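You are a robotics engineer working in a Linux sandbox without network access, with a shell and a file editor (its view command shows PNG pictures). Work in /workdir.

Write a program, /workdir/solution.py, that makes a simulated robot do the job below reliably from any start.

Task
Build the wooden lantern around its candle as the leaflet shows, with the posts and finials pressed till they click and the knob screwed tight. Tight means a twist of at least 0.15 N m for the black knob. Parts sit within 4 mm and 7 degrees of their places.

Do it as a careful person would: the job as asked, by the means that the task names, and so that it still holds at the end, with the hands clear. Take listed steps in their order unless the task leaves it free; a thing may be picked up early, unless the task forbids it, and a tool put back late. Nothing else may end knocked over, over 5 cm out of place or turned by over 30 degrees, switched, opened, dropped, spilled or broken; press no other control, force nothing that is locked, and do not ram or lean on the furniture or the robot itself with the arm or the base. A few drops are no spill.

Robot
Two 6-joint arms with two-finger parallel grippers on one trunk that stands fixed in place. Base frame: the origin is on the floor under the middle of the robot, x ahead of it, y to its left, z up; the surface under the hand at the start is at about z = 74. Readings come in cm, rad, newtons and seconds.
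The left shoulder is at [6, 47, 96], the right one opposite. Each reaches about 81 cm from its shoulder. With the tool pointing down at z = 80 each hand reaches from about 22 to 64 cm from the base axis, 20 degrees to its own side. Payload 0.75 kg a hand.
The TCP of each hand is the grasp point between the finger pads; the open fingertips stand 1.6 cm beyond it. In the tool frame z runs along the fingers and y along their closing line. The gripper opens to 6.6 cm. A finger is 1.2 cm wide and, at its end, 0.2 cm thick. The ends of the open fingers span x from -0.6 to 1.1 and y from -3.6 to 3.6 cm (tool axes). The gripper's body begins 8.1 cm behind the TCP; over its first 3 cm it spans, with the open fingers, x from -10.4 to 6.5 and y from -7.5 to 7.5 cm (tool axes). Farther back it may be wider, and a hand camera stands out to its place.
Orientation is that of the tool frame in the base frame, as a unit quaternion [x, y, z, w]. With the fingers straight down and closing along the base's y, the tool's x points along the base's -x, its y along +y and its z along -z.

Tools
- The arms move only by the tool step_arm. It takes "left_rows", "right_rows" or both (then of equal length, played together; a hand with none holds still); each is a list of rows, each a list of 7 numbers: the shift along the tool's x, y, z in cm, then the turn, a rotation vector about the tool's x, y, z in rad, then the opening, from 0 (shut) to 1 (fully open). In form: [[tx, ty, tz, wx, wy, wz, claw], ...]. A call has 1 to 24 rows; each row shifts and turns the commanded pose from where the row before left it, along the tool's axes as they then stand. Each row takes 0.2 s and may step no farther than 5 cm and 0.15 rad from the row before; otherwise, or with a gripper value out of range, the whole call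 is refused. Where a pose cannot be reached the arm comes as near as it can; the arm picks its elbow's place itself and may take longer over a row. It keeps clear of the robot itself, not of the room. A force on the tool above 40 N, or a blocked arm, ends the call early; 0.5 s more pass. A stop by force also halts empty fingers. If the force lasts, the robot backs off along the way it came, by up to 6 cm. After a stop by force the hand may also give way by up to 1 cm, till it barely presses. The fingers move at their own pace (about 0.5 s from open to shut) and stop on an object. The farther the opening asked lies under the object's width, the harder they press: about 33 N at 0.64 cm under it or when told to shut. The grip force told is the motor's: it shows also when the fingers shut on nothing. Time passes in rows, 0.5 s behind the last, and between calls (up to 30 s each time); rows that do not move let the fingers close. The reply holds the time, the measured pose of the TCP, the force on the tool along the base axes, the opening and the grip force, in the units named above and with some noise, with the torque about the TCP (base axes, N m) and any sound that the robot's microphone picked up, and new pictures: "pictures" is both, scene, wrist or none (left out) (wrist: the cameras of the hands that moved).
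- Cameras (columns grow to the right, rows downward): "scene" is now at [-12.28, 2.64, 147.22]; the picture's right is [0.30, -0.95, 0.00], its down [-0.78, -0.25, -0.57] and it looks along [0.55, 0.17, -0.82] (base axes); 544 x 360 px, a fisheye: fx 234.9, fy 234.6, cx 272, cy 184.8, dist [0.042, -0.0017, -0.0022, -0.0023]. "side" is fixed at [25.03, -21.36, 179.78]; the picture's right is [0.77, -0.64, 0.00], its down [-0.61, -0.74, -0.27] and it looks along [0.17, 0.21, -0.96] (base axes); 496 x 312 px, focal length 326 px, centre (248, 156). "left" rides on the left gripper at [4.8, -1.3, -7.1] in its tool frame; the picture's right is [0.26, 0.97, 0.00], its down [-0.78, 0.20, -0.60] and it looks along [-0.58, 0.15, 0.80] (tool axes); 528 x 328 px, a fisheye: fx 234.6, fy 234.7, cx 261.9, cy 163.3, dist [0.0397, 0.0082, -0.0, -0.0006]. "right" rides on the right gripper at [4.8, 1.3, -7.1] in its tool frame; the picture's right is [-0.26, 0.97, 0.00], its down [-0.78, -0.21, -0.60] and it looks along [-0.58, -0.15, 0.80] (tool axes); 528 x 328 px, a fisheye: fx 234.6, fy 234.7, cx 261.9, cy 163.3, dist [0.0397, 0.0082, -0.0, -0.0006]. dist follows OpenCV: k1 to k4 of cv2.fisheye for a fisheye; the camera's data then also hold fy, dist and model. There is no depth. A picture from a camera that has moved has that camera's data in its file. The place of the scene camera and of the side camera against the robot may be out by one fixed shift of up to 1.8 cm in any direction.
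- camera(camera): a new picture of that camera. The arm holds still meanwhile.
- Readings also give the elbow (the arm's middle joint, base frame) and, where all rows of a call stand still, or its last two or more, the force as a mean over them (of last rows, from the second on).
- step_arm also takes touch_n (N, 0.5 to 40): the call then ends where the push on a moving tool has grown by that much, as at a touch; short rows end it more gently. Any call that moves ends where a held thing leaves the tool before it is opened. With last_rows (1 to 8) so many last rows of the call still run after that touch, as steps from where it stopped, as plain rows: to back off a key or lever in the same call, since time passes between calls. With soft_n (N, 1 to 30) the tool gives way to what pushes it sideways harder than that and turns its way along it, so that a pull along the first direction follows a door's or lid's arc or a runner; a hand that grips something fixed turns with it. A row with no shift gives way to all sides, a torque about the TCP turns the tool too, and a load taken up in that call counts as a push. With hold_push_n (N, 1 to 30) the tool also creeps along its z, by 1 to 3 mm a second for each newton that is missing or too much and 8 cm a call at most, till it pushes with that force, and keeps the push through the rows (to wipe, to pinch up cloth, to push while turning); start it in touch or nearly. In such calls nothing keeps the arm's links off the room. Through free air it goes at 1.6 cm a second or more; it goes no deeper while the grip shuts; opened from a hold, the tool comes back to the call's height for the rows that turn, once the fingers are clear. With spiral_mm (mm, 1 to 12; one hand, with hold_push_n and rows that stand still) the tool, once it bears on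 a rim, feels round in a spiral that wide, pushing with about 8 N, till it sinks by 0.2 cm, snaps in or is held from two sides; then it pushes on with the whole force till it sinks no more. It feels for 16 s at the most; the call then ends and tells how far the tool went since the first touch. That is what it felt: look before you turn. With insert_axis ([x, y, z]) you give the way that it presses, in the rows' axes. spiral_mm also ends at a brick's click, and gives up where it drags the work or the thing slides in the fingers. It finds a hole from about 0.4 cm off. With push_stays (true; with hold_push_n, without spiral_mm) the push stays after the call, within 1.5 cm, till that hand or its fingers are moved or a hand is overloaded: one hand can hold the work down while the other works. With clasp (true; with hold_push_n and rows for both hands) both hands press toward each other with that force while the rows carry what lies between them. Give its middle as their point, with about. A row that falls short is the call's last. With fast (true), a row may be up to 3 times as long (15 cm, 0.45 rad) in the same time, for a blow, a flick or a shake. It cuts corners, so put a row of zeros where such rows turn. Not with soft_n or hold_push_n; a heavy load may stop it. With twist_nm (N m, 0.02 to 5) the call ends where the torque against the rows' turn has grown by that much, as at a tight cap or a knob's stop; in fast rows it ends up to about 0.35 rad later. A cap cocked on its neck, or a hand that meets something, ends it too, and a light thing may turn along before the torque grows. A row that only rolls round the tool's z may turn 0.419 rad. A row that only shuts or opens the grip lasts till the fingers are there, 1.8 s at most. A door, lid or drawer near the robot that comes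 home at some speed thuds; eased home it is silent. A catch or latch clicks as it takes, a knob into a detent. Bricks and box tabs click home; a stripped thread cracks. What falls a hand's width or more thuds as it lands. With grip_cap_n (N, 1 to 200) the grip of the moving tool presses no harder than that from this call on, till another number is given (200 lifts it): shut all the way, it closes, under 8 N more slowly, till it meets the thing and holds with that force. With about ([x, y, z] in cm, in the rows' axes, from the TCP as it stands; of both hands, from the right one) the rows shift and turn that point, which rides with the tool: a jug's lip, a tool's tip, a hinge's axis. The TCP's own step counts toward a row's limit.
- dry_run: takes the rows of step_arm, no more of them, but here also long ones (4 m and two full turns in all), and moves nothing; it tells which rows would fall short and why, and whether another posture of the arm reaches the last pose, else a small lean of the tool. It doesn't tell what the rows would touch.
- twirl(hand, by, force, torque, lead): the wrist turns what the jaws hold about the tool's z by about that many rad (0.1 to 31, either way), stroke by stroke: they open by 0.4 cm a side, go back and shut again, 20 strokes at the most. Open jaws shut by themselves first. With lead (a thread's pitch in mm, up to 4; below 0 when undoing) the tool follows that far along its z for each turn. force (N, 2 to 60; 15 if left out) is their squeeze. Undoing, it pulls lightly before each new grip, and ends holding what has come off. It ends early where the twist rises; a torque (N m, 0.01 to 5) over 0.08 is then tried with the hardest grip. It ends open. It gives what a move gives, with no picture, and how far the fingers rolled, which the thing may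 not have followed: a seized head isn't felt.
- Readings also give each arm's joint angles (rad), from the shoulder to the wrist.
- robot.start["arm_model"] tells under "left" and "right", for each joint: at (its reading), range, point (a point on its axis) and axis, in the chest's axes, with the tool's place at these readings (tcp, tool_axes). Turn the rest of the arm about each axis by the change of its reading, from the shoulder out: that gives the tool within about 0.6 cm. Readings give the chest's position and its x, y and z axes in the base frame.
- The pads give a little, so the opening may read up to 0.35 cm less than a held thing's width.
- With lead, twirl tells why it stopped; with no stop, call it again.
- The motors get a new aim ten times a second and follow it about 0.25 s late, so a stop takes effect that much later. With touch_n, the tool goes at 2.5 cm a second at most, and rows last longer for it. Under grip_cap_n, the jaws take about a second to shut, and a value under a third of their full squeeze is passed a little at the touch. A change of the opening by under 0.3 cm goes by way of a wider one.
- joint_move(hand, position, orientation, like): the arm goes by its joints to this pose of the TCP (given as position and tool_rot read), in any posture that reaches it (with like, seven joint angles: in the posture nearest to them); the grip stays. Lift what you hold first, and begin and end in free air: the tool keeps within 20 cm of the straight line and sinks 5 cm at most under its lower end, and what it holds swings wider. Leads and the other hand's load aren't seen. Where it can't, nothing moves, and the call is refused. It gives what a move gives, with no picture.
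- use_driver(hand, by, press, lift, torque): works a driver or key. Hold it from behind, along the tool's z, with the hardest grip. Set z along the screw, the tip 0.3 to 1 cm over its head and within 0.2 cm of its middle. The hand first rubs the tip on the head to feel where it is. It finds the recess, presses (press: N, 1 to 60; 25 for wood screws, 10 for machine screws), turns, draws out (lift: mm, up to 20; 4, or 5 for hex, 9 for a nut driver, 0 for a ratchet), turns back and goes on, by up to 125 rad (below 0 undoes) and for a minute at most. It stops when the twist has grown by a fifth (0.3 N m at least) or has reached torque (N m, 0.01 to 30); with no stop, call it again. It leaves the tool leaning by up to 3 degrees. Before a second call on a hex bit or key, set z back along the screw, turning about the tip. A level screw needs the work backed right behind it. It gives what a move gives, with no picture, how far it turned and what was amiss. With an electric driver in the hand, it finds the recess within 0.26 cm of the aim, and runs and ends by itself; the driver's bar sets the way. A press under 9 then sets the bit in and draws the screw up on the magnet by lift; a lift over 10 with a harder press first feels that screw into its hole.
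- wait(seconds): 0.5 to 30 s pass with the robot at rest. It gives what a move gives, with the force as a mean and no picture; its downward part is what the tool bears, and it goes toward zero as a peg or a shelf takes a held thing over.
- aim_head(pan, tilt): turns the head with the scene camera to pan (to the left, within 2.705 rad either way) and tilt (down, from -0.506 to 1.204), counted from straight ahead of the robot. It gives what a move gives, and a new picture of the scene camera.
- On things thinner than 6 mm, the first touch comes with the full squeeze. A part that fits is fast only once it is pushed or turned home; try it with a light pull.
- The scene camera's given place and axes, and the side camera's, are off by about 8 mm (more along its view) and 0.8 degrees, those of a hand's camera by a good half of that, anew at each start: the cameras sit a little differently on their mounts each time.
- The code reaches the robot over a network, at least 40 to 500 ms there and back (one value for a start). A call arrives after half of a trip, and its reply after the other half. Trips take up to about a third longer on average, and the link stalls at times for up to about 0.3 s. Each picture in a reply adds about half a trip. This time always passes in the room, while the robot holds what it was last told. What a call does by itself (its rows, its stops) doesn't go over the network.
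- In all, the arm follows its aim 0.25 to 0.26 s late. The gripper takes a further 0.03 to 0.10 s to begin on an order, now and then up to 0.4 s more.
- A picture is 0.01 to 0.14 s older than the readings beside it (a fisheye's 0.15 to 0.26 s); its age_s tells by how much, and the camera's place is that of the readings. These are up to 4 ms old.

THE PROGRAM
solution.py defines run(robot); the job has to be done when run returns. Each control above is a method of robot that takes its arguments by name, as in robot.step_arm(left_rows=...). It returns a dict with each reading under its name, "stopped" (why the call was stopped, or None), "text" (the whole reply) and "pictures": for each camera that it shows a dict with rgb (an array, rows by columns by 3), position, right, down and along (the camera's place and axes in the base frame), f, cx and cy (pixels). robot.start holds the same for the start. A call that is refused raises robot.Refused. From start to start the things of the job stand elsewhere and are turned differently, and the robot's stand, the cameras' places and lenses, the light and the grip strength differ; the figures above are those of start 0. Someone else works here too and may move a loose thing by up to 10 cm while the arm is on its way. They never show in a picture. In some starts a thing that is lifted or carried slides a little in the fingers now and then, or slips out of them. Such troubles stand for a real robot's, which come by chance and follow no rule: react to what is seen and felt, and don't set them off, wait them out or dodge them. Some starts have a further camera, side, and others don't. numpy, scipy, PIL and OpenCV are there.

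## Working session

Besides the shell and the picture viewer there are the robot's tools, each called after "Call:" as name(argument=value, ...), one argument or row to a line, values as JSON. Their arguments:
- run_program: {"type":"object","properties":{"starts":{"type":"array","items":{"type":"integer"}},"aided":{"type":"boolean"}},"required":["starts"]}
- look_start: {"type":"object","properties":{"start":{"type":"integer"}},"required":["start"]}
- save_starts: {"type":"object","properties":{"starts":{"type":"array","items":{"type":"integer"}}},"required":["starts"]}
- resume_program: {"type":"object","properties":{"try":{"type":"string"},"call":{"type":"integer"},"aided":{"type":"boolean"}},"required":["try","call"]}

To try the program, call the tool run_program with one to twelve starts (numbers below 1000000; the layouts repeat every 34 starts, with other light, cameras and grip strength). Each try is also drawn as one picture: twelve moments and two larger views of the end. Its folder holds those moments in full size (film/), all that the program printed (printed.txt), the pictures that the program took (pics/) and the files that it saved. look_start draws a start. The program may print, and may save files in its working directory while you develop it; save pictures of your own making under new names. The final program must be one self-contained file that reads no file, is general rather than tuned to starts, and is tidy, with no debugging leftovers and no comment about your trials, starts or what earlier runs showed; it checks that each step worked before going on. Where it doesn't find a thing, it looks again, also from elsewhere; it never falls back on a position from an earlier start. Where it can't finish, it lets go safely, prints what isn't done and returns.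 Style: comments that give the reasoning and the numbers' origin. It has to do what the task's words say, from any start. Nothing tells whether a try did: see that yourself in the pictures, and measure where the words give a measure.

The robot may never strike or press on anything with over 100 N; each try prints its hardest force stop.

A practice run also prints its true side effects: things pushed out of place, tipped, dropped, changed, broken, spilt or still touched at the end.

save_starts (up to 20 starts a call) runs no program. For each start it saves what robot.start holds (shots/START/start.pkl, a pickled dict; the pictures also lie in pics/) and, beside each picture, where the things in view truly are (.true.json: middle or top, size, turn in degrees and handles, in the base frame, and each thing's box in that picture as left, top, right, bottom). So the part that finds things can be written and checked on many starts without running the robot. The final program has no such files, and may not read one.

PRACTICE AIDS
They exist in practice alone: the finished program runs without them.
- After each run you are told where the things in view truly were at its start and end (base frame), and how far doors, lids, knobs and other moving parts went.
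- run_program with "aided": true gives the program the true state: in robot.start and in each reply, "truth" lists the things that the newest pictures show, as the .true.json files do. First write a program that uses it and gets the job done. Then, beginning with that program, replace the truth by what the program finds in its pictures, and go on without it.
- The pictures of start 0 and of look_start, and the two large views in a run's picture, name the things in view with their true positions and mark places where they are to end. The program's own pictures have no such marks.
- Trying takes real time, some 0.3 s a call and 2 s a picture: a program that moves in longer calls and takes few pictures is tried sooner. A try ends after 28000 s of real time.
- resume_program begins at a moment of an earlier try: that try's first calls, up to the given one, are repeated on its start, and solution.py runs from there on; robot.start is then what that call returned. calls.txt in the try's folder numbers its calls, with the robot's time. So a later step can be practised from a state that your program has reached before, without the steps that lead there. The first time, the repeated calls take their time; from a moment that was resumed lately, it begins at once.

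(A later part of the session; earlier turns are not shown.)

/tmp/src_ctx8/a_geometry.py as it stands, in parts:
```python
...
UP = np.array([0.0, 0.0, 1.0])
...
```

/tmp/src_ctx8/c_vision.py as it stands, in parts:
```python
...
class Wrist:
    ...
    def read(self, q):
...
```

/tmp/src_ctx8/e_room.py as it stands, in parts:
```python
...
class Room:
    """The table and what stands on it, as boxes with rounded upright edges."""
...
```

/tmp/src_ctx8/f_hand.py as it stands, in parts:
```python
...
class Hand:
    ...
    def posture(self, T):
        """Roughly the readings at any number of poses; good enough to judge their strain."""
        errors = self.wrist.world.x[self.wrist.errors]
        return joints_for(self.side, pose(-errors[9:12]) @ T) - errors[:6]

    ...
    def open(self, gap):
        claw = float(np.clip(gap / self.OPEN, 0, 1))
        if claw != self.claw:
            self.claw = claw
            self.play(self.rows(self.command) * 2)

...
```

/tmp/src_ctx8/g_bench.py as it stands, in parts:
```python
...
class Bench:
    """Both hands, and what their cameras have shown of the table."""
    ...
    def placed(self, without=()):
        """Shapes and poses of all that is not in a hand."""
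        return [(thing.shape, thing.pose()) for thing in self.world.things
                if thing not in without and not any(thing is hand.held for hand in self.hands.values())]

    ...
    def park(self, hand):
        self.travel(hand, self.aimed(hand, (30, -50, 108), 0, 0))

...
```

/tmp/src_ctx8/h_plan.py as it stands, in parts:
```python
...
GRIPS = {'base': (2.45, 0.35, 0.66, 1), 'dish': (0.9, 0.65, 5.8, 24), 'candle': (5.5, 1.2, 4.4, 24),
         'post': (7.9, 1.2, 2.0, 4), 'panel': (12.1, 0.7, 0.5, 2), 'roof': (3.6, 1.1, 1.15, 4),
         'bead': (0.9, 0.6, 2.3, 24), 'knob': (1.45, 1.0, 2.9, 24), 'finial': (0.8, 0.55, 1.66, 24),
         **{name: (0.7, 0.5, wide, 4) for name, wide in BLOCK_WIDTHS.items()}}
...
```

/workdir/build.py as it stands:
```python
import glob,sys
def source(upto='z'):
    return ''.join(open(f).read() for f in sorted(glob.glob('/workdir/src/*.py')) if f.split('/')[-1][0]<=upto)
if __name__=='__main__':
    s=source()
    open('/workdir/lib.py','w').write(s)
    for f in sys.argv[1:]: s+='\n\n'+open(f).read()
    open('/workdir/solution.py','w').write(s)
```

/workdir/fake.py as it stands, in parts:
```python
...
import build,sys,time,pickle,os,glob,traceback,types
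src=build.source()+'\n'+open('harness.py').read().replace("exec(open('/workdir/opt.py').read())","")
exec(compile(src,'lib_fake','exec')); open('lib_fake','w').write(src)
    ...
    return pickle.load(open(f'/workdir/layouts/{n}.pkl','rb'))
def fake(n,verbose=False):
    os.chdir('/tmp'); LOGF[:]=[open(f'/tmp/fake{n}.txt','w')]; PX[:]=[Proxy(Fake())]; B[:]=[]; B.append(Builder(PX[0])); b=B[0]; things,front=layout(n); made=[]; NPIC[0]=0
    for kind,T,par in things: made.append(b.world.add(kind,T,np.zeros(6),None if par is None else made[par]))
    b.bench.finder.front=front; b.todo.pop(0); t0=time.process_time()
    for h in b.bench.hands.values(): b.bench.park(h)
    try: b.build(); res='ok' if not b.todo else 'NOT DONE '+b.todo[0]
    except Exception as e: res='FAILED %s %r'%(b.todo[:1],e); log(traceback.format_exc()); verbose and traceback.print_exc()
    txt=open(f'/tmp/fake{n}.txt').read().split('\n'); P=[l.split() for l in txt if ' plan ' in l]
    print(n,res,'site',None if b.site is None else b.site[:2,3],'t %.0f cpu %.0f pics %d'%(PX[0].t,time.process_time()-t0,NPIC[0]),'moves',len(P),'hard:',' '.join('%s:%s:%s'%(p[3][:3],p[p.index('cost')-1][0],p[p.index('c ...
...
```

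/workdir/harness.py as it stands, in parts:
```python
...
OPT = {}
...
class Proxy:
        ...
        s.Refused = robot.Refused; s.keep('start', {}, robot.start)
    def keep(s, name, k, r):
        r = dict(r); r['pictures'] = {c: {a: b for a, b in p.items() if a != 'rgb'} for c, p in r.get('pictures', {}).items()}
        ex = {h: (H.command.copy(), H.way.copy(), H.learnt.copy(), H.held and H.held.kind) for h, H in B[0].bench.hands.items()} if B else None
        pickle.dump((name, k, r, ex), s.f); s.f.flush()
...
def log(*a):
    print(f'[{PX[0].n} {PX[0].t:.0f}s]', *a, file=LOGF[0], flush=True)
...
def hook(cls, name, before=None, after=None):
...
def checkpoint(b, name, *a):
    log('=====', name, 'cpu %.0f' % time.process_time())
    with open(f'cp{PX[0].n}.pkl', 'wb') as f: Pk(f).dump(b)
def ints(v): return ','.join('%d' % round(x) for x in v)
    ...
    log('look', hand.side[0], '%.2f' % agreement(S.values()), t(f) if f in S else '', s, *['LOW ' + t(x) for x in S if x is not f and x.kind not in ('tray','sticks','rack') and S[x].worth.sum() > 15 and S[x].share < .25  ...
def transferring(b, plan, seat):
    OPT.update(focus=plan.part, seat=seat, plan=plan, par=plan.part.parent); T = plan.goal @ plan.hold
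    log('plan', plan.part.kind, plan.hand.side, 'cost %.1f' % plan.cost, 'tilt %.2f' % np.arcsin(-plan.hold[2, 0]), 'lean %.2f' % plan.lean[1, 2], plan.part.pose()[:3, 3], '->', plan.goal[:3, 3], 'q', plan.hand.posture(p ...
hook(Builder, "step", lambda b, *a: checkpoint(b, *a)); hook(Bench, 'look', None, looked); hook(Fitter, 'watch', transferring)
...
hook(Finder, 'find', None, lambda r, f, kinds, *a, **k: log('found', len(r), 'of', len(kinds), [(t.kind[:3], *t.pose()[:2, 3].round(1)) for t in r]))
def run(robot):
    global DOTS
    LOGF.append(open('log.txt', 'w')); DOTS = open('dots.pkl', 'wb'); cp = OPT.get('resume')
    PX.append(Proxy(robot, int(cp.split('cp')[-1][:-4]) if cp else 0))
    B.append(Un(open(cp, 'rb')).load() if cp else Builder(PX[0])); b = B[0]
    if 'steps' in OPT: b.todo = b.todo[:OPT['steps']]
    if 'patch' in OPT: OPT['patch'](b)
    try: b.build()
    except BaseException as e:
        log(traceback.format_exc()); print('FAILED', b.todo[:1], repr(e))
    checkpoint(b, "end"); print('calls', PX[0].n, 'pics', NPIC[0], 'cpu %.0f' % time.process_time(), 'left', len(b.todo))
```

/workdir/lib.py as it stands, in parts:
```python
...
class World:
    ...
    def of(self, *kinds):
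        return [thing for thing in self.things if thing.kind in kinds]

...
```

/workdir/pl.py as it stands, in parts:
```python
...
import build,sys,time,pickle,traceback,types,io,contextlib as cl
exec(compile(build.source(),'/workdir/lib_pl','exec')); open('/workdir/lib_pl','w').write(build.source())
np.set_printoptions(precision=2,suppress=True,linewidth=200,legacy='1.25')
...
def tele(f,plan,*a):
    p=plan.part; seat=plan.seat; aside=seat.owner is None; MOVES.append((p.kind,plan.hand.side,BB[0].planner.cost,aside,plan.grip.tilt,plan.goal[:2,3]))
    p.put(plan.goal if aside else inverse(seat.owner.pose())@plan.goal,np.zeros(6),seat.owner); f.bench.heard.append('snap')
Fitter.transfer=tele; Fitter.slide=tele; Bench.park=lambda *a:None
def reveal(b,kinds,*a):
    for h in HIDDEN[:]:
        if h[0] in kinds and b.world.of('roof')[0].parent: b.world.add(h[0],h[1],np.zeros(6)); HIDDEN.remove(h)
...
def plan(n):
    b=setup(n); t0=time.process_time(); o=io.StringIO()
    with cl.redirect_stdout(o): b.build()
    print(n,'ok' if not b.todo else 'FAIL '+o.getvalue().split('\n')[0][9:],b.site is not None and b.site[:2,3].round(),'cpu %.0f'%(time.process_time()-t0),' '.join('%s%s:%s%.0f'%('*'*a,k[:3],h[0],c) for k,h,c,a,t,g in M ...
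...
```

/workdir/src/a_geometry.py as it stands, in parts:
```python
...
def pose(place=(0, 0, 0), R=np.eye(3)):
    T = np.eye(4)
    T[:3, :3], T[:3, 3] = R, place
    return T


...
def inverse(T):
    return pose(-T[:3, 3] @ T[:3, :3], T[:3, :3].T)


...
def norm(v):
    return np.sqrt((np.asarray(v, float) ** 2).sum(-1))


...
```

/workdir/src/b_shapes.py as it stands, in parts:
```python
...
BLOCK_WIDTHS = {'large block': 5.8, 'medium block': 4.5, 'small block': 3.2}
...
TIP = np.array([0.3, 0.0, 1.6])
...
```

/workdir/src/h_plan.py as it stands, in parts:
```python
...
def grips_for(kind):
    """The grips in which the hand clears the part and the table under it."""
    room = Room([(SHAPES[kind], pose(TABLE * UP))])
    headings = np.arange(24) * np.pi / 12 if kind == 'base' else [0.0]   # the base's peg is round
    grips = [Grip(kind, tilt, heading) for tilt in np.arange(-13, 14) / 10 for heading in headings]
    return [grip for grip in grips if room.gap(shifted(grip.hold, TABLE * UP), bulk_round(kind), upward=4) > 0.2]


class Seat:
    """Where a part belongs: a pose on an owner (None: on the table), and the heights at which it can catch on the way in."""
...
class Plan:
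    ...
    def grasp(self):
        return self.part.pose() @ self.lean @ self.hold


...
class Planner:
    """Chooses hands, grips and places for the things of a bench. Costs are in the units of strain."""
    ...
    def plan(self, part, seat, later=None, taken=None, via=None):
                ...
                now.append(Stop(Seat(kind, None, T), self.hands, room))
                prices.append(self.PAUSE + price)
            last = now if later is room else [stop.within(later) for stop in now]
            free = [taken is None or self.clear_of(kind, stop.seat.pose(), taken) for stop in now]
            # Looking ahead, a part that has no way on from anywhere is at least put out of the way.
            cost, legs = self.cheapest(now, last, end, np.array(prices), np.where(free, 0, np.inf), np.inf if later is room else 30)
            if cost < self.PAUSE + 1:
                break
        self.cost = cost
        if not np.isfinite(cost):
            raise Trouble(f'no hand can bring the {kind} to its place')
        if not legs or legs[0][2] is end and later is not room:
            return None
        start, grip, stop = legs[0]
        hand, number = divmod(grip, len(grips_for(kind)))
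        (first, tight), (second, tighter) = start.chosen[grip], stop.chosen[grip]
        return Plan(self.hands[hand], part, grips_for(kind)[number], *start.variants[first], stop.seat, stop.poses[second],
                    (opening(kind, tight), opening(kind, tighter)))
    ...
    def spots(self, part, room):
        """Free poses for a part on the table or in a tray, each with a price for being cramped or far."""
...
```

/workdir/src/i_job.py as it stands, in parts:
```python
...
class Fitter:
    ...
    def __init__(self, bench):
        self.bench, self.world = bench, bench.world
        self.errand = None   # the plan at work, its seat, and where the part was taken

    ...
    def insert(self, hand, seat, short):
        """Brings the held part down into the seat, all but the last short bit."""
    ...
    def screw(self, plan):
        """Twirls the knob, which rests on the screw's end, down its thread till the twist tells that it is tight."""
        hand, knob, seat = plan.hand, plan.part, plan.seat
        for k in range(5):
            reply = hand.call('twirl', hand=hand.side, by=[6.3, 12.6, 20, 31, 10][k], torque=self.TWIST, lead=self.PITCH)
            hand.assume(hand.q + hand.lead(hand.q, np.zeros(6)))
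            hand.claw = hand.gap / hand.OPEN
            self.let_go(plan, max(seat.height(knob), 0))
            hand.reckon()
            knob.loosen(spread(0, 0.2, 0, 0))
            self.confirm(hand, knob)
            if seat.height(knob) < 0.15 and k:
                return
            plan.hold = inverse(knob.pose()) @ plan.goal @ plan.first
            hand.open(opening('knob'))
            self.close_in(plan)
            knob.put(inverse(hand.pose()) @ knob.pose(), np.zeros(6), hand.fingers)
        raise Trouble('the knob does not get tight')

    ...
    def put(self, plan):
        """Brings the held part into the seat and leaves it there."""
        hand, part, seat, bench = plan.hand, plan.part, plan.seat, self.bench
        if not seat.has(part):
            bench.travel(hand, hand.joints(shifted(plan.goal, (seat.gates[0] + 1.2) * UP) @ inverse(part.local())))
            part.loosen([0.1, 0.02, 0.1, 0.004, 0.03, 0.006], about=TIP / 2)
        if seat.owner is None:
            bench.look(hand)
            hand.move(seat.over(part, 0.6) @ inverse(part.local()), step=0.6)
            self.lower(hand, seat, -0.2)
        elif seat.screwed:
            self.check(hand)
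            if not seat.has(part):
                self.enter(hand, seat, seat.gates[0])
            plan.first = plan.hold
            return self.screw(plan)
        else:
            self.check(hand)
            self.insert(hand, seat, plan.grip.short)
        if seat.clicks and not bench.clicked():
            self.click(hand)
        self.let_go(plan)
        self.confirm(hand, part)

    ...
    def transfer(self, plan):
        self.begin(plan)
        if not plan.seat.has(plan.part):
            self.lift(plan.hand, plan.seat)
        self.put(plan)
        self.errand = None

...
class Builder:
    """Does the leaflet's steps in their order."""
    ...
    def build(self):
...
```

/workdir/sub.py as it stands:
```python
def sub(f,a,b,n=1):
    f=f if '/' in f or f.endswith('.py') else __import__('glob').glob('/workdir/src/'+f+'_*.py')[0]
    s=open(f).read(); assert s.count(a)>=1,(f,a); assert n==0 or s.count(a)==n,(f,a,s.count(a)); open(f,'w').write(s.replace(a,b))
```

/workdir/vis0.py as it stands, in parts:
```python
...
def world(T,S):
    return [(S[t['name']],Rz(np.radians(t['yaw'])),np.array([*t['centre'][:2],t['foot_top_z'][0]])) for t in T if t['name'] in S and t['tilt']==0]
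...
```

```bash
cd /workdir; python - <<'E'
import sys; sys.path.insert(0,'/workdir')
from sub import sub
sub('i',"""            plan.hold = inverse(knob.pose()) @ plan.goal @ plan.first
""","""            R = (inverse(knob.pose()) @ hand.pose())[:3, :3]
            plan.hold = pose(GRIPS['knob'][0] * UP - R @ ((TIP[2] - GRIPS['knob'][1]) * UP), R)
""")
sub('i',"            plan.first = plan.hold\n","")
sub('i',"the plan at work, its seat, and where the part was taken","the plan at work, and where its part was taken")
sub('h',"        self.cost = cost\n","")
s=open('harness.py').read()
s=s.replace("def transferring(b, plan, seat):\n","def transferring(b, plan):\n    seat = plan.seat\n").replace("'cost %.1f' % plan.cost, 'tilt %.2f' % np.arcsin(-plan.hold[2, 0])","'cost %.1f' % OPT['cost'], 'tilt %.1f' % plan.grip.tilt, 'open %.1f' % plan.openings[0]").replace("plan.hand.posture(plan.grasp())[3:], plan.hand.posture(T)[3:])","plan.hand.posture(plan.grasp())[1:], plan.hand.posture(T)[1:])")
s=s.replace("def run(robot):","hook(Planner, 'cheapest', None, lambda r, *a: OPT.update(cost=r[0]))\ndef run(robot):")
s=s.replace("""    try: b.build()
""","""    OPT['t0'] = time.time(); OPT['skipped'] = []
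    try:
        b.build()
        while OPT.get('skip') and len(b.todo) > 1 and b.todo[0] not in ('survey', 'base'):
            OPT['skipped'].append(b.todo.pop(0)); b.build()
""").replace("'left', len(b.todo))","'left', len(b.todo), 'skipped', OPT['skipped'])")
s=s.replace("""    log('=====', name, 'cpu %.0f' % time.process_time())
""","""    log('=====', name, 'cpu %.0f' % time.process_time(), 'min %.0f' % ((time.time() - OPT.get('t0', 0)) / 60))
    if name != 'end' and time.time() - OPT.get('t0', time.time()) > 60 * OPT.get('minutes', 999): raise SystemExit('time')
""")
s=s.replace("""    def keep(s, name, k, r):
""","""    def keep(s, name, k, r):
        if name != 'camera' and time.time() - OPT.get('t0', time.time()) > 60 * (OPT.get('minutes', 999) + 6): raise SystemExit('time')
""")
open('harness.py','w').write(s)
s=open('pl.py').read().replace("BB[0].planner.cost","COST[-1]").replace("def reveal","COST=[]; _c=Planner.cheapest\ndef _cc(*a): r=_c(*a); COST.append(r[0]); return r\nPlanner.cheapest=_cc\ndef reveal")
open('pl.py','w').write(s)
s=open('fake.py').read().replace("def fake(n,verbose=False):","def fake(n,verbose=False,patch=None):").replace("    for h in b.bench.hands.values(): b.bench.park(h)\n","    for h in b.bench.hands.values(): b.bench.park(h)\n    if os.environ.get('OPT'): exec(open('/workdir/opt.py').read(),globals()); OPT['patch'](b,n+34); b.todo.remove('survey')\n")
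open('fake.py','w').write(s)
E
cat > opt.py <<'E'
def patch(b, n=None):
    n = n or int(os.getcwd().split('start')[-1]); Builder.TRIES = 2
    if n % 34 in (4, 31, 26, 6): b.todo = ['survey', 'base'] + ['post'] * 4 + ['panel'] * 4 + ORDER[10:]; return
    if n % 34 in (29, 9): return
    b.todo = ['survey', 'roofx', *BLOCK_WIDTHS, 'finial', 'bead', 'knob'] + ['finial'] * 3
    old = Builder.step
    if n % 34 in (18, 33):
        G = [g for g in grips_for('knob') if abs(g.tilt) > .05]; grips_for('knob')[:] = G
    def step(b, name):
        if name != 'roofx': return old(b, name)
        roof = b.world.of('roof')[0]
        if norm(roof.pose()[:2, 3] - [36, 0]) > 8:
            S = sorted(b.planner.spots(roof, Room(b.bench.placed([roof]))), key=lambda o: norm(o[1][:2, 3] - [33, -4]) + o[0])
            for p, T in S[:8]:
                try: plan = b.planner.plan(roof, Seat('roof', None, T), via=[]); break
                except Trouble: pass
            b.fitter.transfer(plan)
        b.fitted.append(roof); Bench.base = property(lambda s: s.world.of('roof')[0])
    Builder.step = step
OPT.update(patch=patch, skip=True, minutes=34)
E
export OMP_NUM_THREADS=1 OPENBLAS_NUM_THREADS=1; (OPT=1 timeout 500 python fake.py 18 > /tmp/a.txt 2>&1 &  OPT=1 timeout 500 python fake.py 4 > /tmp/b.txt 2>&1; wait); tail -20 /tmp/a.txt /tmp/b.txt; grep -h 'plan\| X ' /tmp/fake18.txt /tmp/fake4.txt
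```

```text
[2 8s] plan roof right cost 0.1 tilt 0.2 open 2.5 lean 0.00 [ 39.73 -50.2   75.18] -> [37.    1.66 74.  ] q [ 0.34  2.11 -0.07  0.73  1.63] [ 0.9   1.09  0.14  0.99 -0.67]
[17 43s] plan large block right cost 1.9 tilt 0.4 open 6.6 lean 0.00 [ 65.67 -31.29  73.99] -> [37.02  1.66 75.42] q [ 0.93  1.15 -0.01  0.66  0.03] [ 0.82  1.32  0.37  0.71 -0.9 ]
[40 96s] plan medium block right cost 1.5 tilt 0.2 open 5.9 lean 0.00 [ 47.57 -11.75  74.01] -> [37.02  1.66 76.62] q [ 0.83  1.32 -0.15  0.83  0.69] [ 0.89  1.1   0.14  0.99 -0.67]
[62 140s] plan small block right cost 1.5 tilt -0.2 open 4.6 lean 0.00 [ 51.35 -20.87  74.51] -> [37.02  1.66 77.82] q [ 0.92  1.12 -0.19  1.2  -1.02] [0.85 1.13 0.14 1.   2.47]
[83 185s] plan finial right cost 1.5 tilt -0.5 open 3.1 lean 0.00 [ 41.65 -13.    74.01] -> [42.25  6.88 75.42] q [0.93 1.19 0.46 1.29 0.9 ] [ 1.    0.99 -0.37  0.74 -2.38]
[98 221s] plan bead left cost 4.2 tilt 0.7 open 3.7 lean 0.00 [34.64 21.33 74.51] -> [37.02  1.66 79.02] q [ 0.58  2.03  1.01  0.86 -2.42] [ 0.91  1.13 -0.74  1.26  1.92]
[117 269s] plan knob left cost 5.0 tilt 0.1 open 4.3 lean 0.00 [64.72 33.89 74.  ] -> [37.02  1.66 80.82] q [ 1.09  0.77 -0.    1.18  0.04] [ 0.76  1.19 -0.01  1.1   0.08]
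[141 314s] plan finial right cost 1.1 tilt 0.3 open 3.1 lean 0.00 [ 26.03 -24.94  74.01] -> [31.8   6.89 75.42] q [ 0.42  2.19  0.36  0.75 -2.5 ] [ 0.94  1.06 -0.23  0.92  0.78]
[157 354s] plan finial right cost 0.8 tilt 0.2 open 3.1 lean 0.00 [ 37.21 -31.33  74.51] -> [42.25 -3.57 75.42] q [ 0.48  2.   -0.19  0.81  2.52] [ 0.86  1.2   0.11  0.9  -0.53]
[173 397s] plan finial right cost 0.8 tilt 0.1 open 3.1 lean 0.00 [ 53.95 -31.06  74.5 ] -> [31.8  -3.56 75.42] q [ 0.74  1.46 -0.04  0.84  0.36] [ 0.72  1.47  0.    0.85 -0.01]
[2 8s] plan large block right cost 7.7 tilt 0.1 open 6.6 lean 0.00 [41.3  -5.04 73.99] -> [ 49.   -40.81  74.5 ] q [ 0.89  1.19 -0.06  0.98  0.58] [ 0.59  1.77 -0.14  0.75  1.33]
[15 37s] plan small block right cost 7.3 tilt 0.0 open 4.6 lean 0.00 [ 42.64 -12.87  74.  ] -> [ 41.5  -30.31  74.5 ] q [ 0.8   1.37 -0.    0.97  0.07] [0.52 1.92 0.   0.7  0.96]
[29 66s] plan knob right cost 10.6 tilt -0.5 open 4.3 lean 0.00 [38.89  7.87 74.5 ] -> [ 43.   -46.81  74.5 ] q [ 1.    1.02 -0.41  0.74 -2.3 ] [0.74 1.57 0.   1.34 0.  ]
[45 106s] plan base right cost 0.4 tilt 0.4 open 2.1 lean 0.00 [ 56.97 -11.17  74.  ] -> [40. -6. 74.] q [ 0.92  1.1  -0.12  0.73  0.27] [ 0.81  1.33 -0.48  0.98  1.64]
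[56 132s] plan post left cost 5.2 tilt 1.0 open 3.4 lean 0.00 [48.31  9.23 74.53] -> [ 44.58 -11.41  74.9 ] q [ 0.7   1.66  1.53  0.75 -2.15] [ 1.1   0.82 -1.1   0.79  1.5 ]
[73 175s] plan post left cost 1.0 tilt 0.6 open 3.4 lean 0.00 [53.51  9.09 74.53] -> [ 34.62 -10.55  74.9 ] q [ 0.79  1.24  0.62  0.77 -1.19] [ 0.88  1.05 -0.51  0.78  0.94]
[91 221s] plan post left cost 1.4 tilt 0.6 open 3.4 lean 0.00 [58.71  8.99 74.53] -> [45.44 -1.44 74.9 ] q [ 0.94  0.94  0.53  0.86 -1.02] [ 0.88  1.06 -0.6   0.91  1.22]
[108 262s] plan post left cost 4.2 tilt 0.9 open 3.4 lean 0.00 [63.93  8.88 74.52] -> [35.47 -0.59 74.9 ] q [ 1.03  0.91  0.96  0.69 -1.34] [ 0.74  1.5   1.16  0.92 -1.96]
[125 304s] plan panel left cost 8.1 tilt 1.3 open 1.9 lean 0.00 [48.51 22.17 74.52] -> [ 39.6  -10.98  76.  ] q [ 0.69  1.75 -1.43  1.34  2.41] [ 1.08  0.85  1.41  1.21 -1.87]
[150 370s] plan panel left cost 4.2 tilt 0.9 open 1.9 lean 0.00 [53.78 22.08 74.52] -> [45.01 -6.42 76.  ] q [ 0.67  1.47 -1.02  1.15  1.97] [ 0.81  1.13 -1.    0.85  1.5 ]
[173 423s] plan panel left cost 1.2 tilt 0.6 open 1.9 lean 0.00 [59.01 22.01 74.51] -> [35.05 -5.57 76.  ] q [ 0.82  1.02 -0.62  1.22  1.53] [ 0.65  1.29 -0.54  0.81  1.02]
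[199 485s] plan panel left cost 4.1 tilt 0.6 open 1.9 lean 0.17 [64.21 21.9  74.51] -> [40.45 -1.01 76.  ] q [ 0.83  1.01 -0.63  1.08  1.64] [ 0.7   1.19  0.61  1.01 -1.3 ]
[224 550s] plan roof right cost 0.2 tilt 0.2 open 2.5 lean 0.00 [ 62.72 -32.68  76.04] -> [40.03 -6.   89.02] q [ 0.89  1.04  0.08  1.04 -0.3 ] [ 0.55  1.21  0.13  1.22 -0.68]
[242 596s] plan large block right cost 1.6 tilt -0.2 open 6.6 lean 0.00 [ 49.04 -40.78  74.5 ] -> [40.03 -6.   90.44] q [0.66 1.65 0.22 0.94 0.96] [0.54 1.27 0.13 1.18 2.44]
[264 645s] plan medium block right cost 1.6 tilt -0.2 open 5.9 lean 0.00 [ 39.01 -60.55  74.  ] -> [40.03 -6.   91.64] q [ 0.55  1.9  -0.07  0.89 -0.22] [0.53 1.24 0.13 1.22 2.45]
[286 692s] plan small block right cost 1.3 tilt -0.2 open 4.6 lean 0.00 [ 41.54 -30.28  74.5 ] -> [40.03 -6.   92.84] q [0.58 1.81 0.2  0.89 0.74] [0.52 1.21 0.13 1.25 2.45]
[307 735s] plan bead left cost 2.9 tilt -0.6 open 3.7 lean 0.00 [39.17 28.77 74.51] -> [40.03 -6.   94.04] q [ 0.82  1.46 -0.21  1.43 -0.29] [0.62 1.1  0.34 0.9  2.52]
[328 790s] plan knob right cost 2.8 tilt 0.0 open 4.3 lean 0.00 [ 42.98 -46.78  74.5 ] -> [40.03 -6.   95.84] q [0.46 2.02 0.   0.66 0.27] [ 0.67  0.83  0.    1.64 -0.61]
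[352 837s] plan finial right cost 6.1 tilt 0.7 open 3.1 lean 0.00 [ 35.06 -21.38  74.  ] -> [45.68 -1.24 90.44] q [ 0.82  1.53  0.46  1.37 -2.62] [ 0.86  0.82  0.7   1.36 -1.49]
[370 888s] plan finial right cost 0.8 tilt 0.2 open 3.1 lean 0.00 [ 45.66 -32.84  74.5 ] -> [35.27 -0.34 90.44] q [ 0.65  1.66 -0.14  1.    2.58] [ 0.65  1.07 -0.16  1.3   0.92]
[387 936s] plan finial right cost 0.7 tilt 0.1 open 3.1 lean 0.00 [ 40.17 -40.64  74.5 ] -> [ 44.79 -11.65  90.44] q [ 0.44  2.07 -0.11  0.7   2.41] [ 0.59  1.16  0.07  1.32 -0.79]
[405 989s] plan finial right cost 0.8 tilt 0.0 open 3.1 lean 0.00 [ 59.31 -61.74  74.  ] -> [ 34.37 -10.76  90.44] q [ 0.95  1.05 -0.    1.13 -2.36] [ 0.42  1.45  0.    1.27 -0.58]tail: option used in invalid context -- 2
```

```bash
cd /workdir; cat /tmp/a.txt /tmp/b.txt | tail -5; python build.py harness.py
```

```text
The lantern is built.
18 ok site None t 449 cpu 58 pics 127 moves 10 hard: bea:l:4.2 kno:l:5.0
The lantern is built.
4 ok site [40. -6.] t 1053 cpu 106 pics 251 moves 22 hard: lar:r:7.7 sma:r:7.3 kno:r:10.6 pos:l:5.2 pos:l:4.2 pan:l:8.1 pan:l:4.2 pan:l:4.1 bea:l:2.9 kno:r:2.8 fin:r:6.1
```

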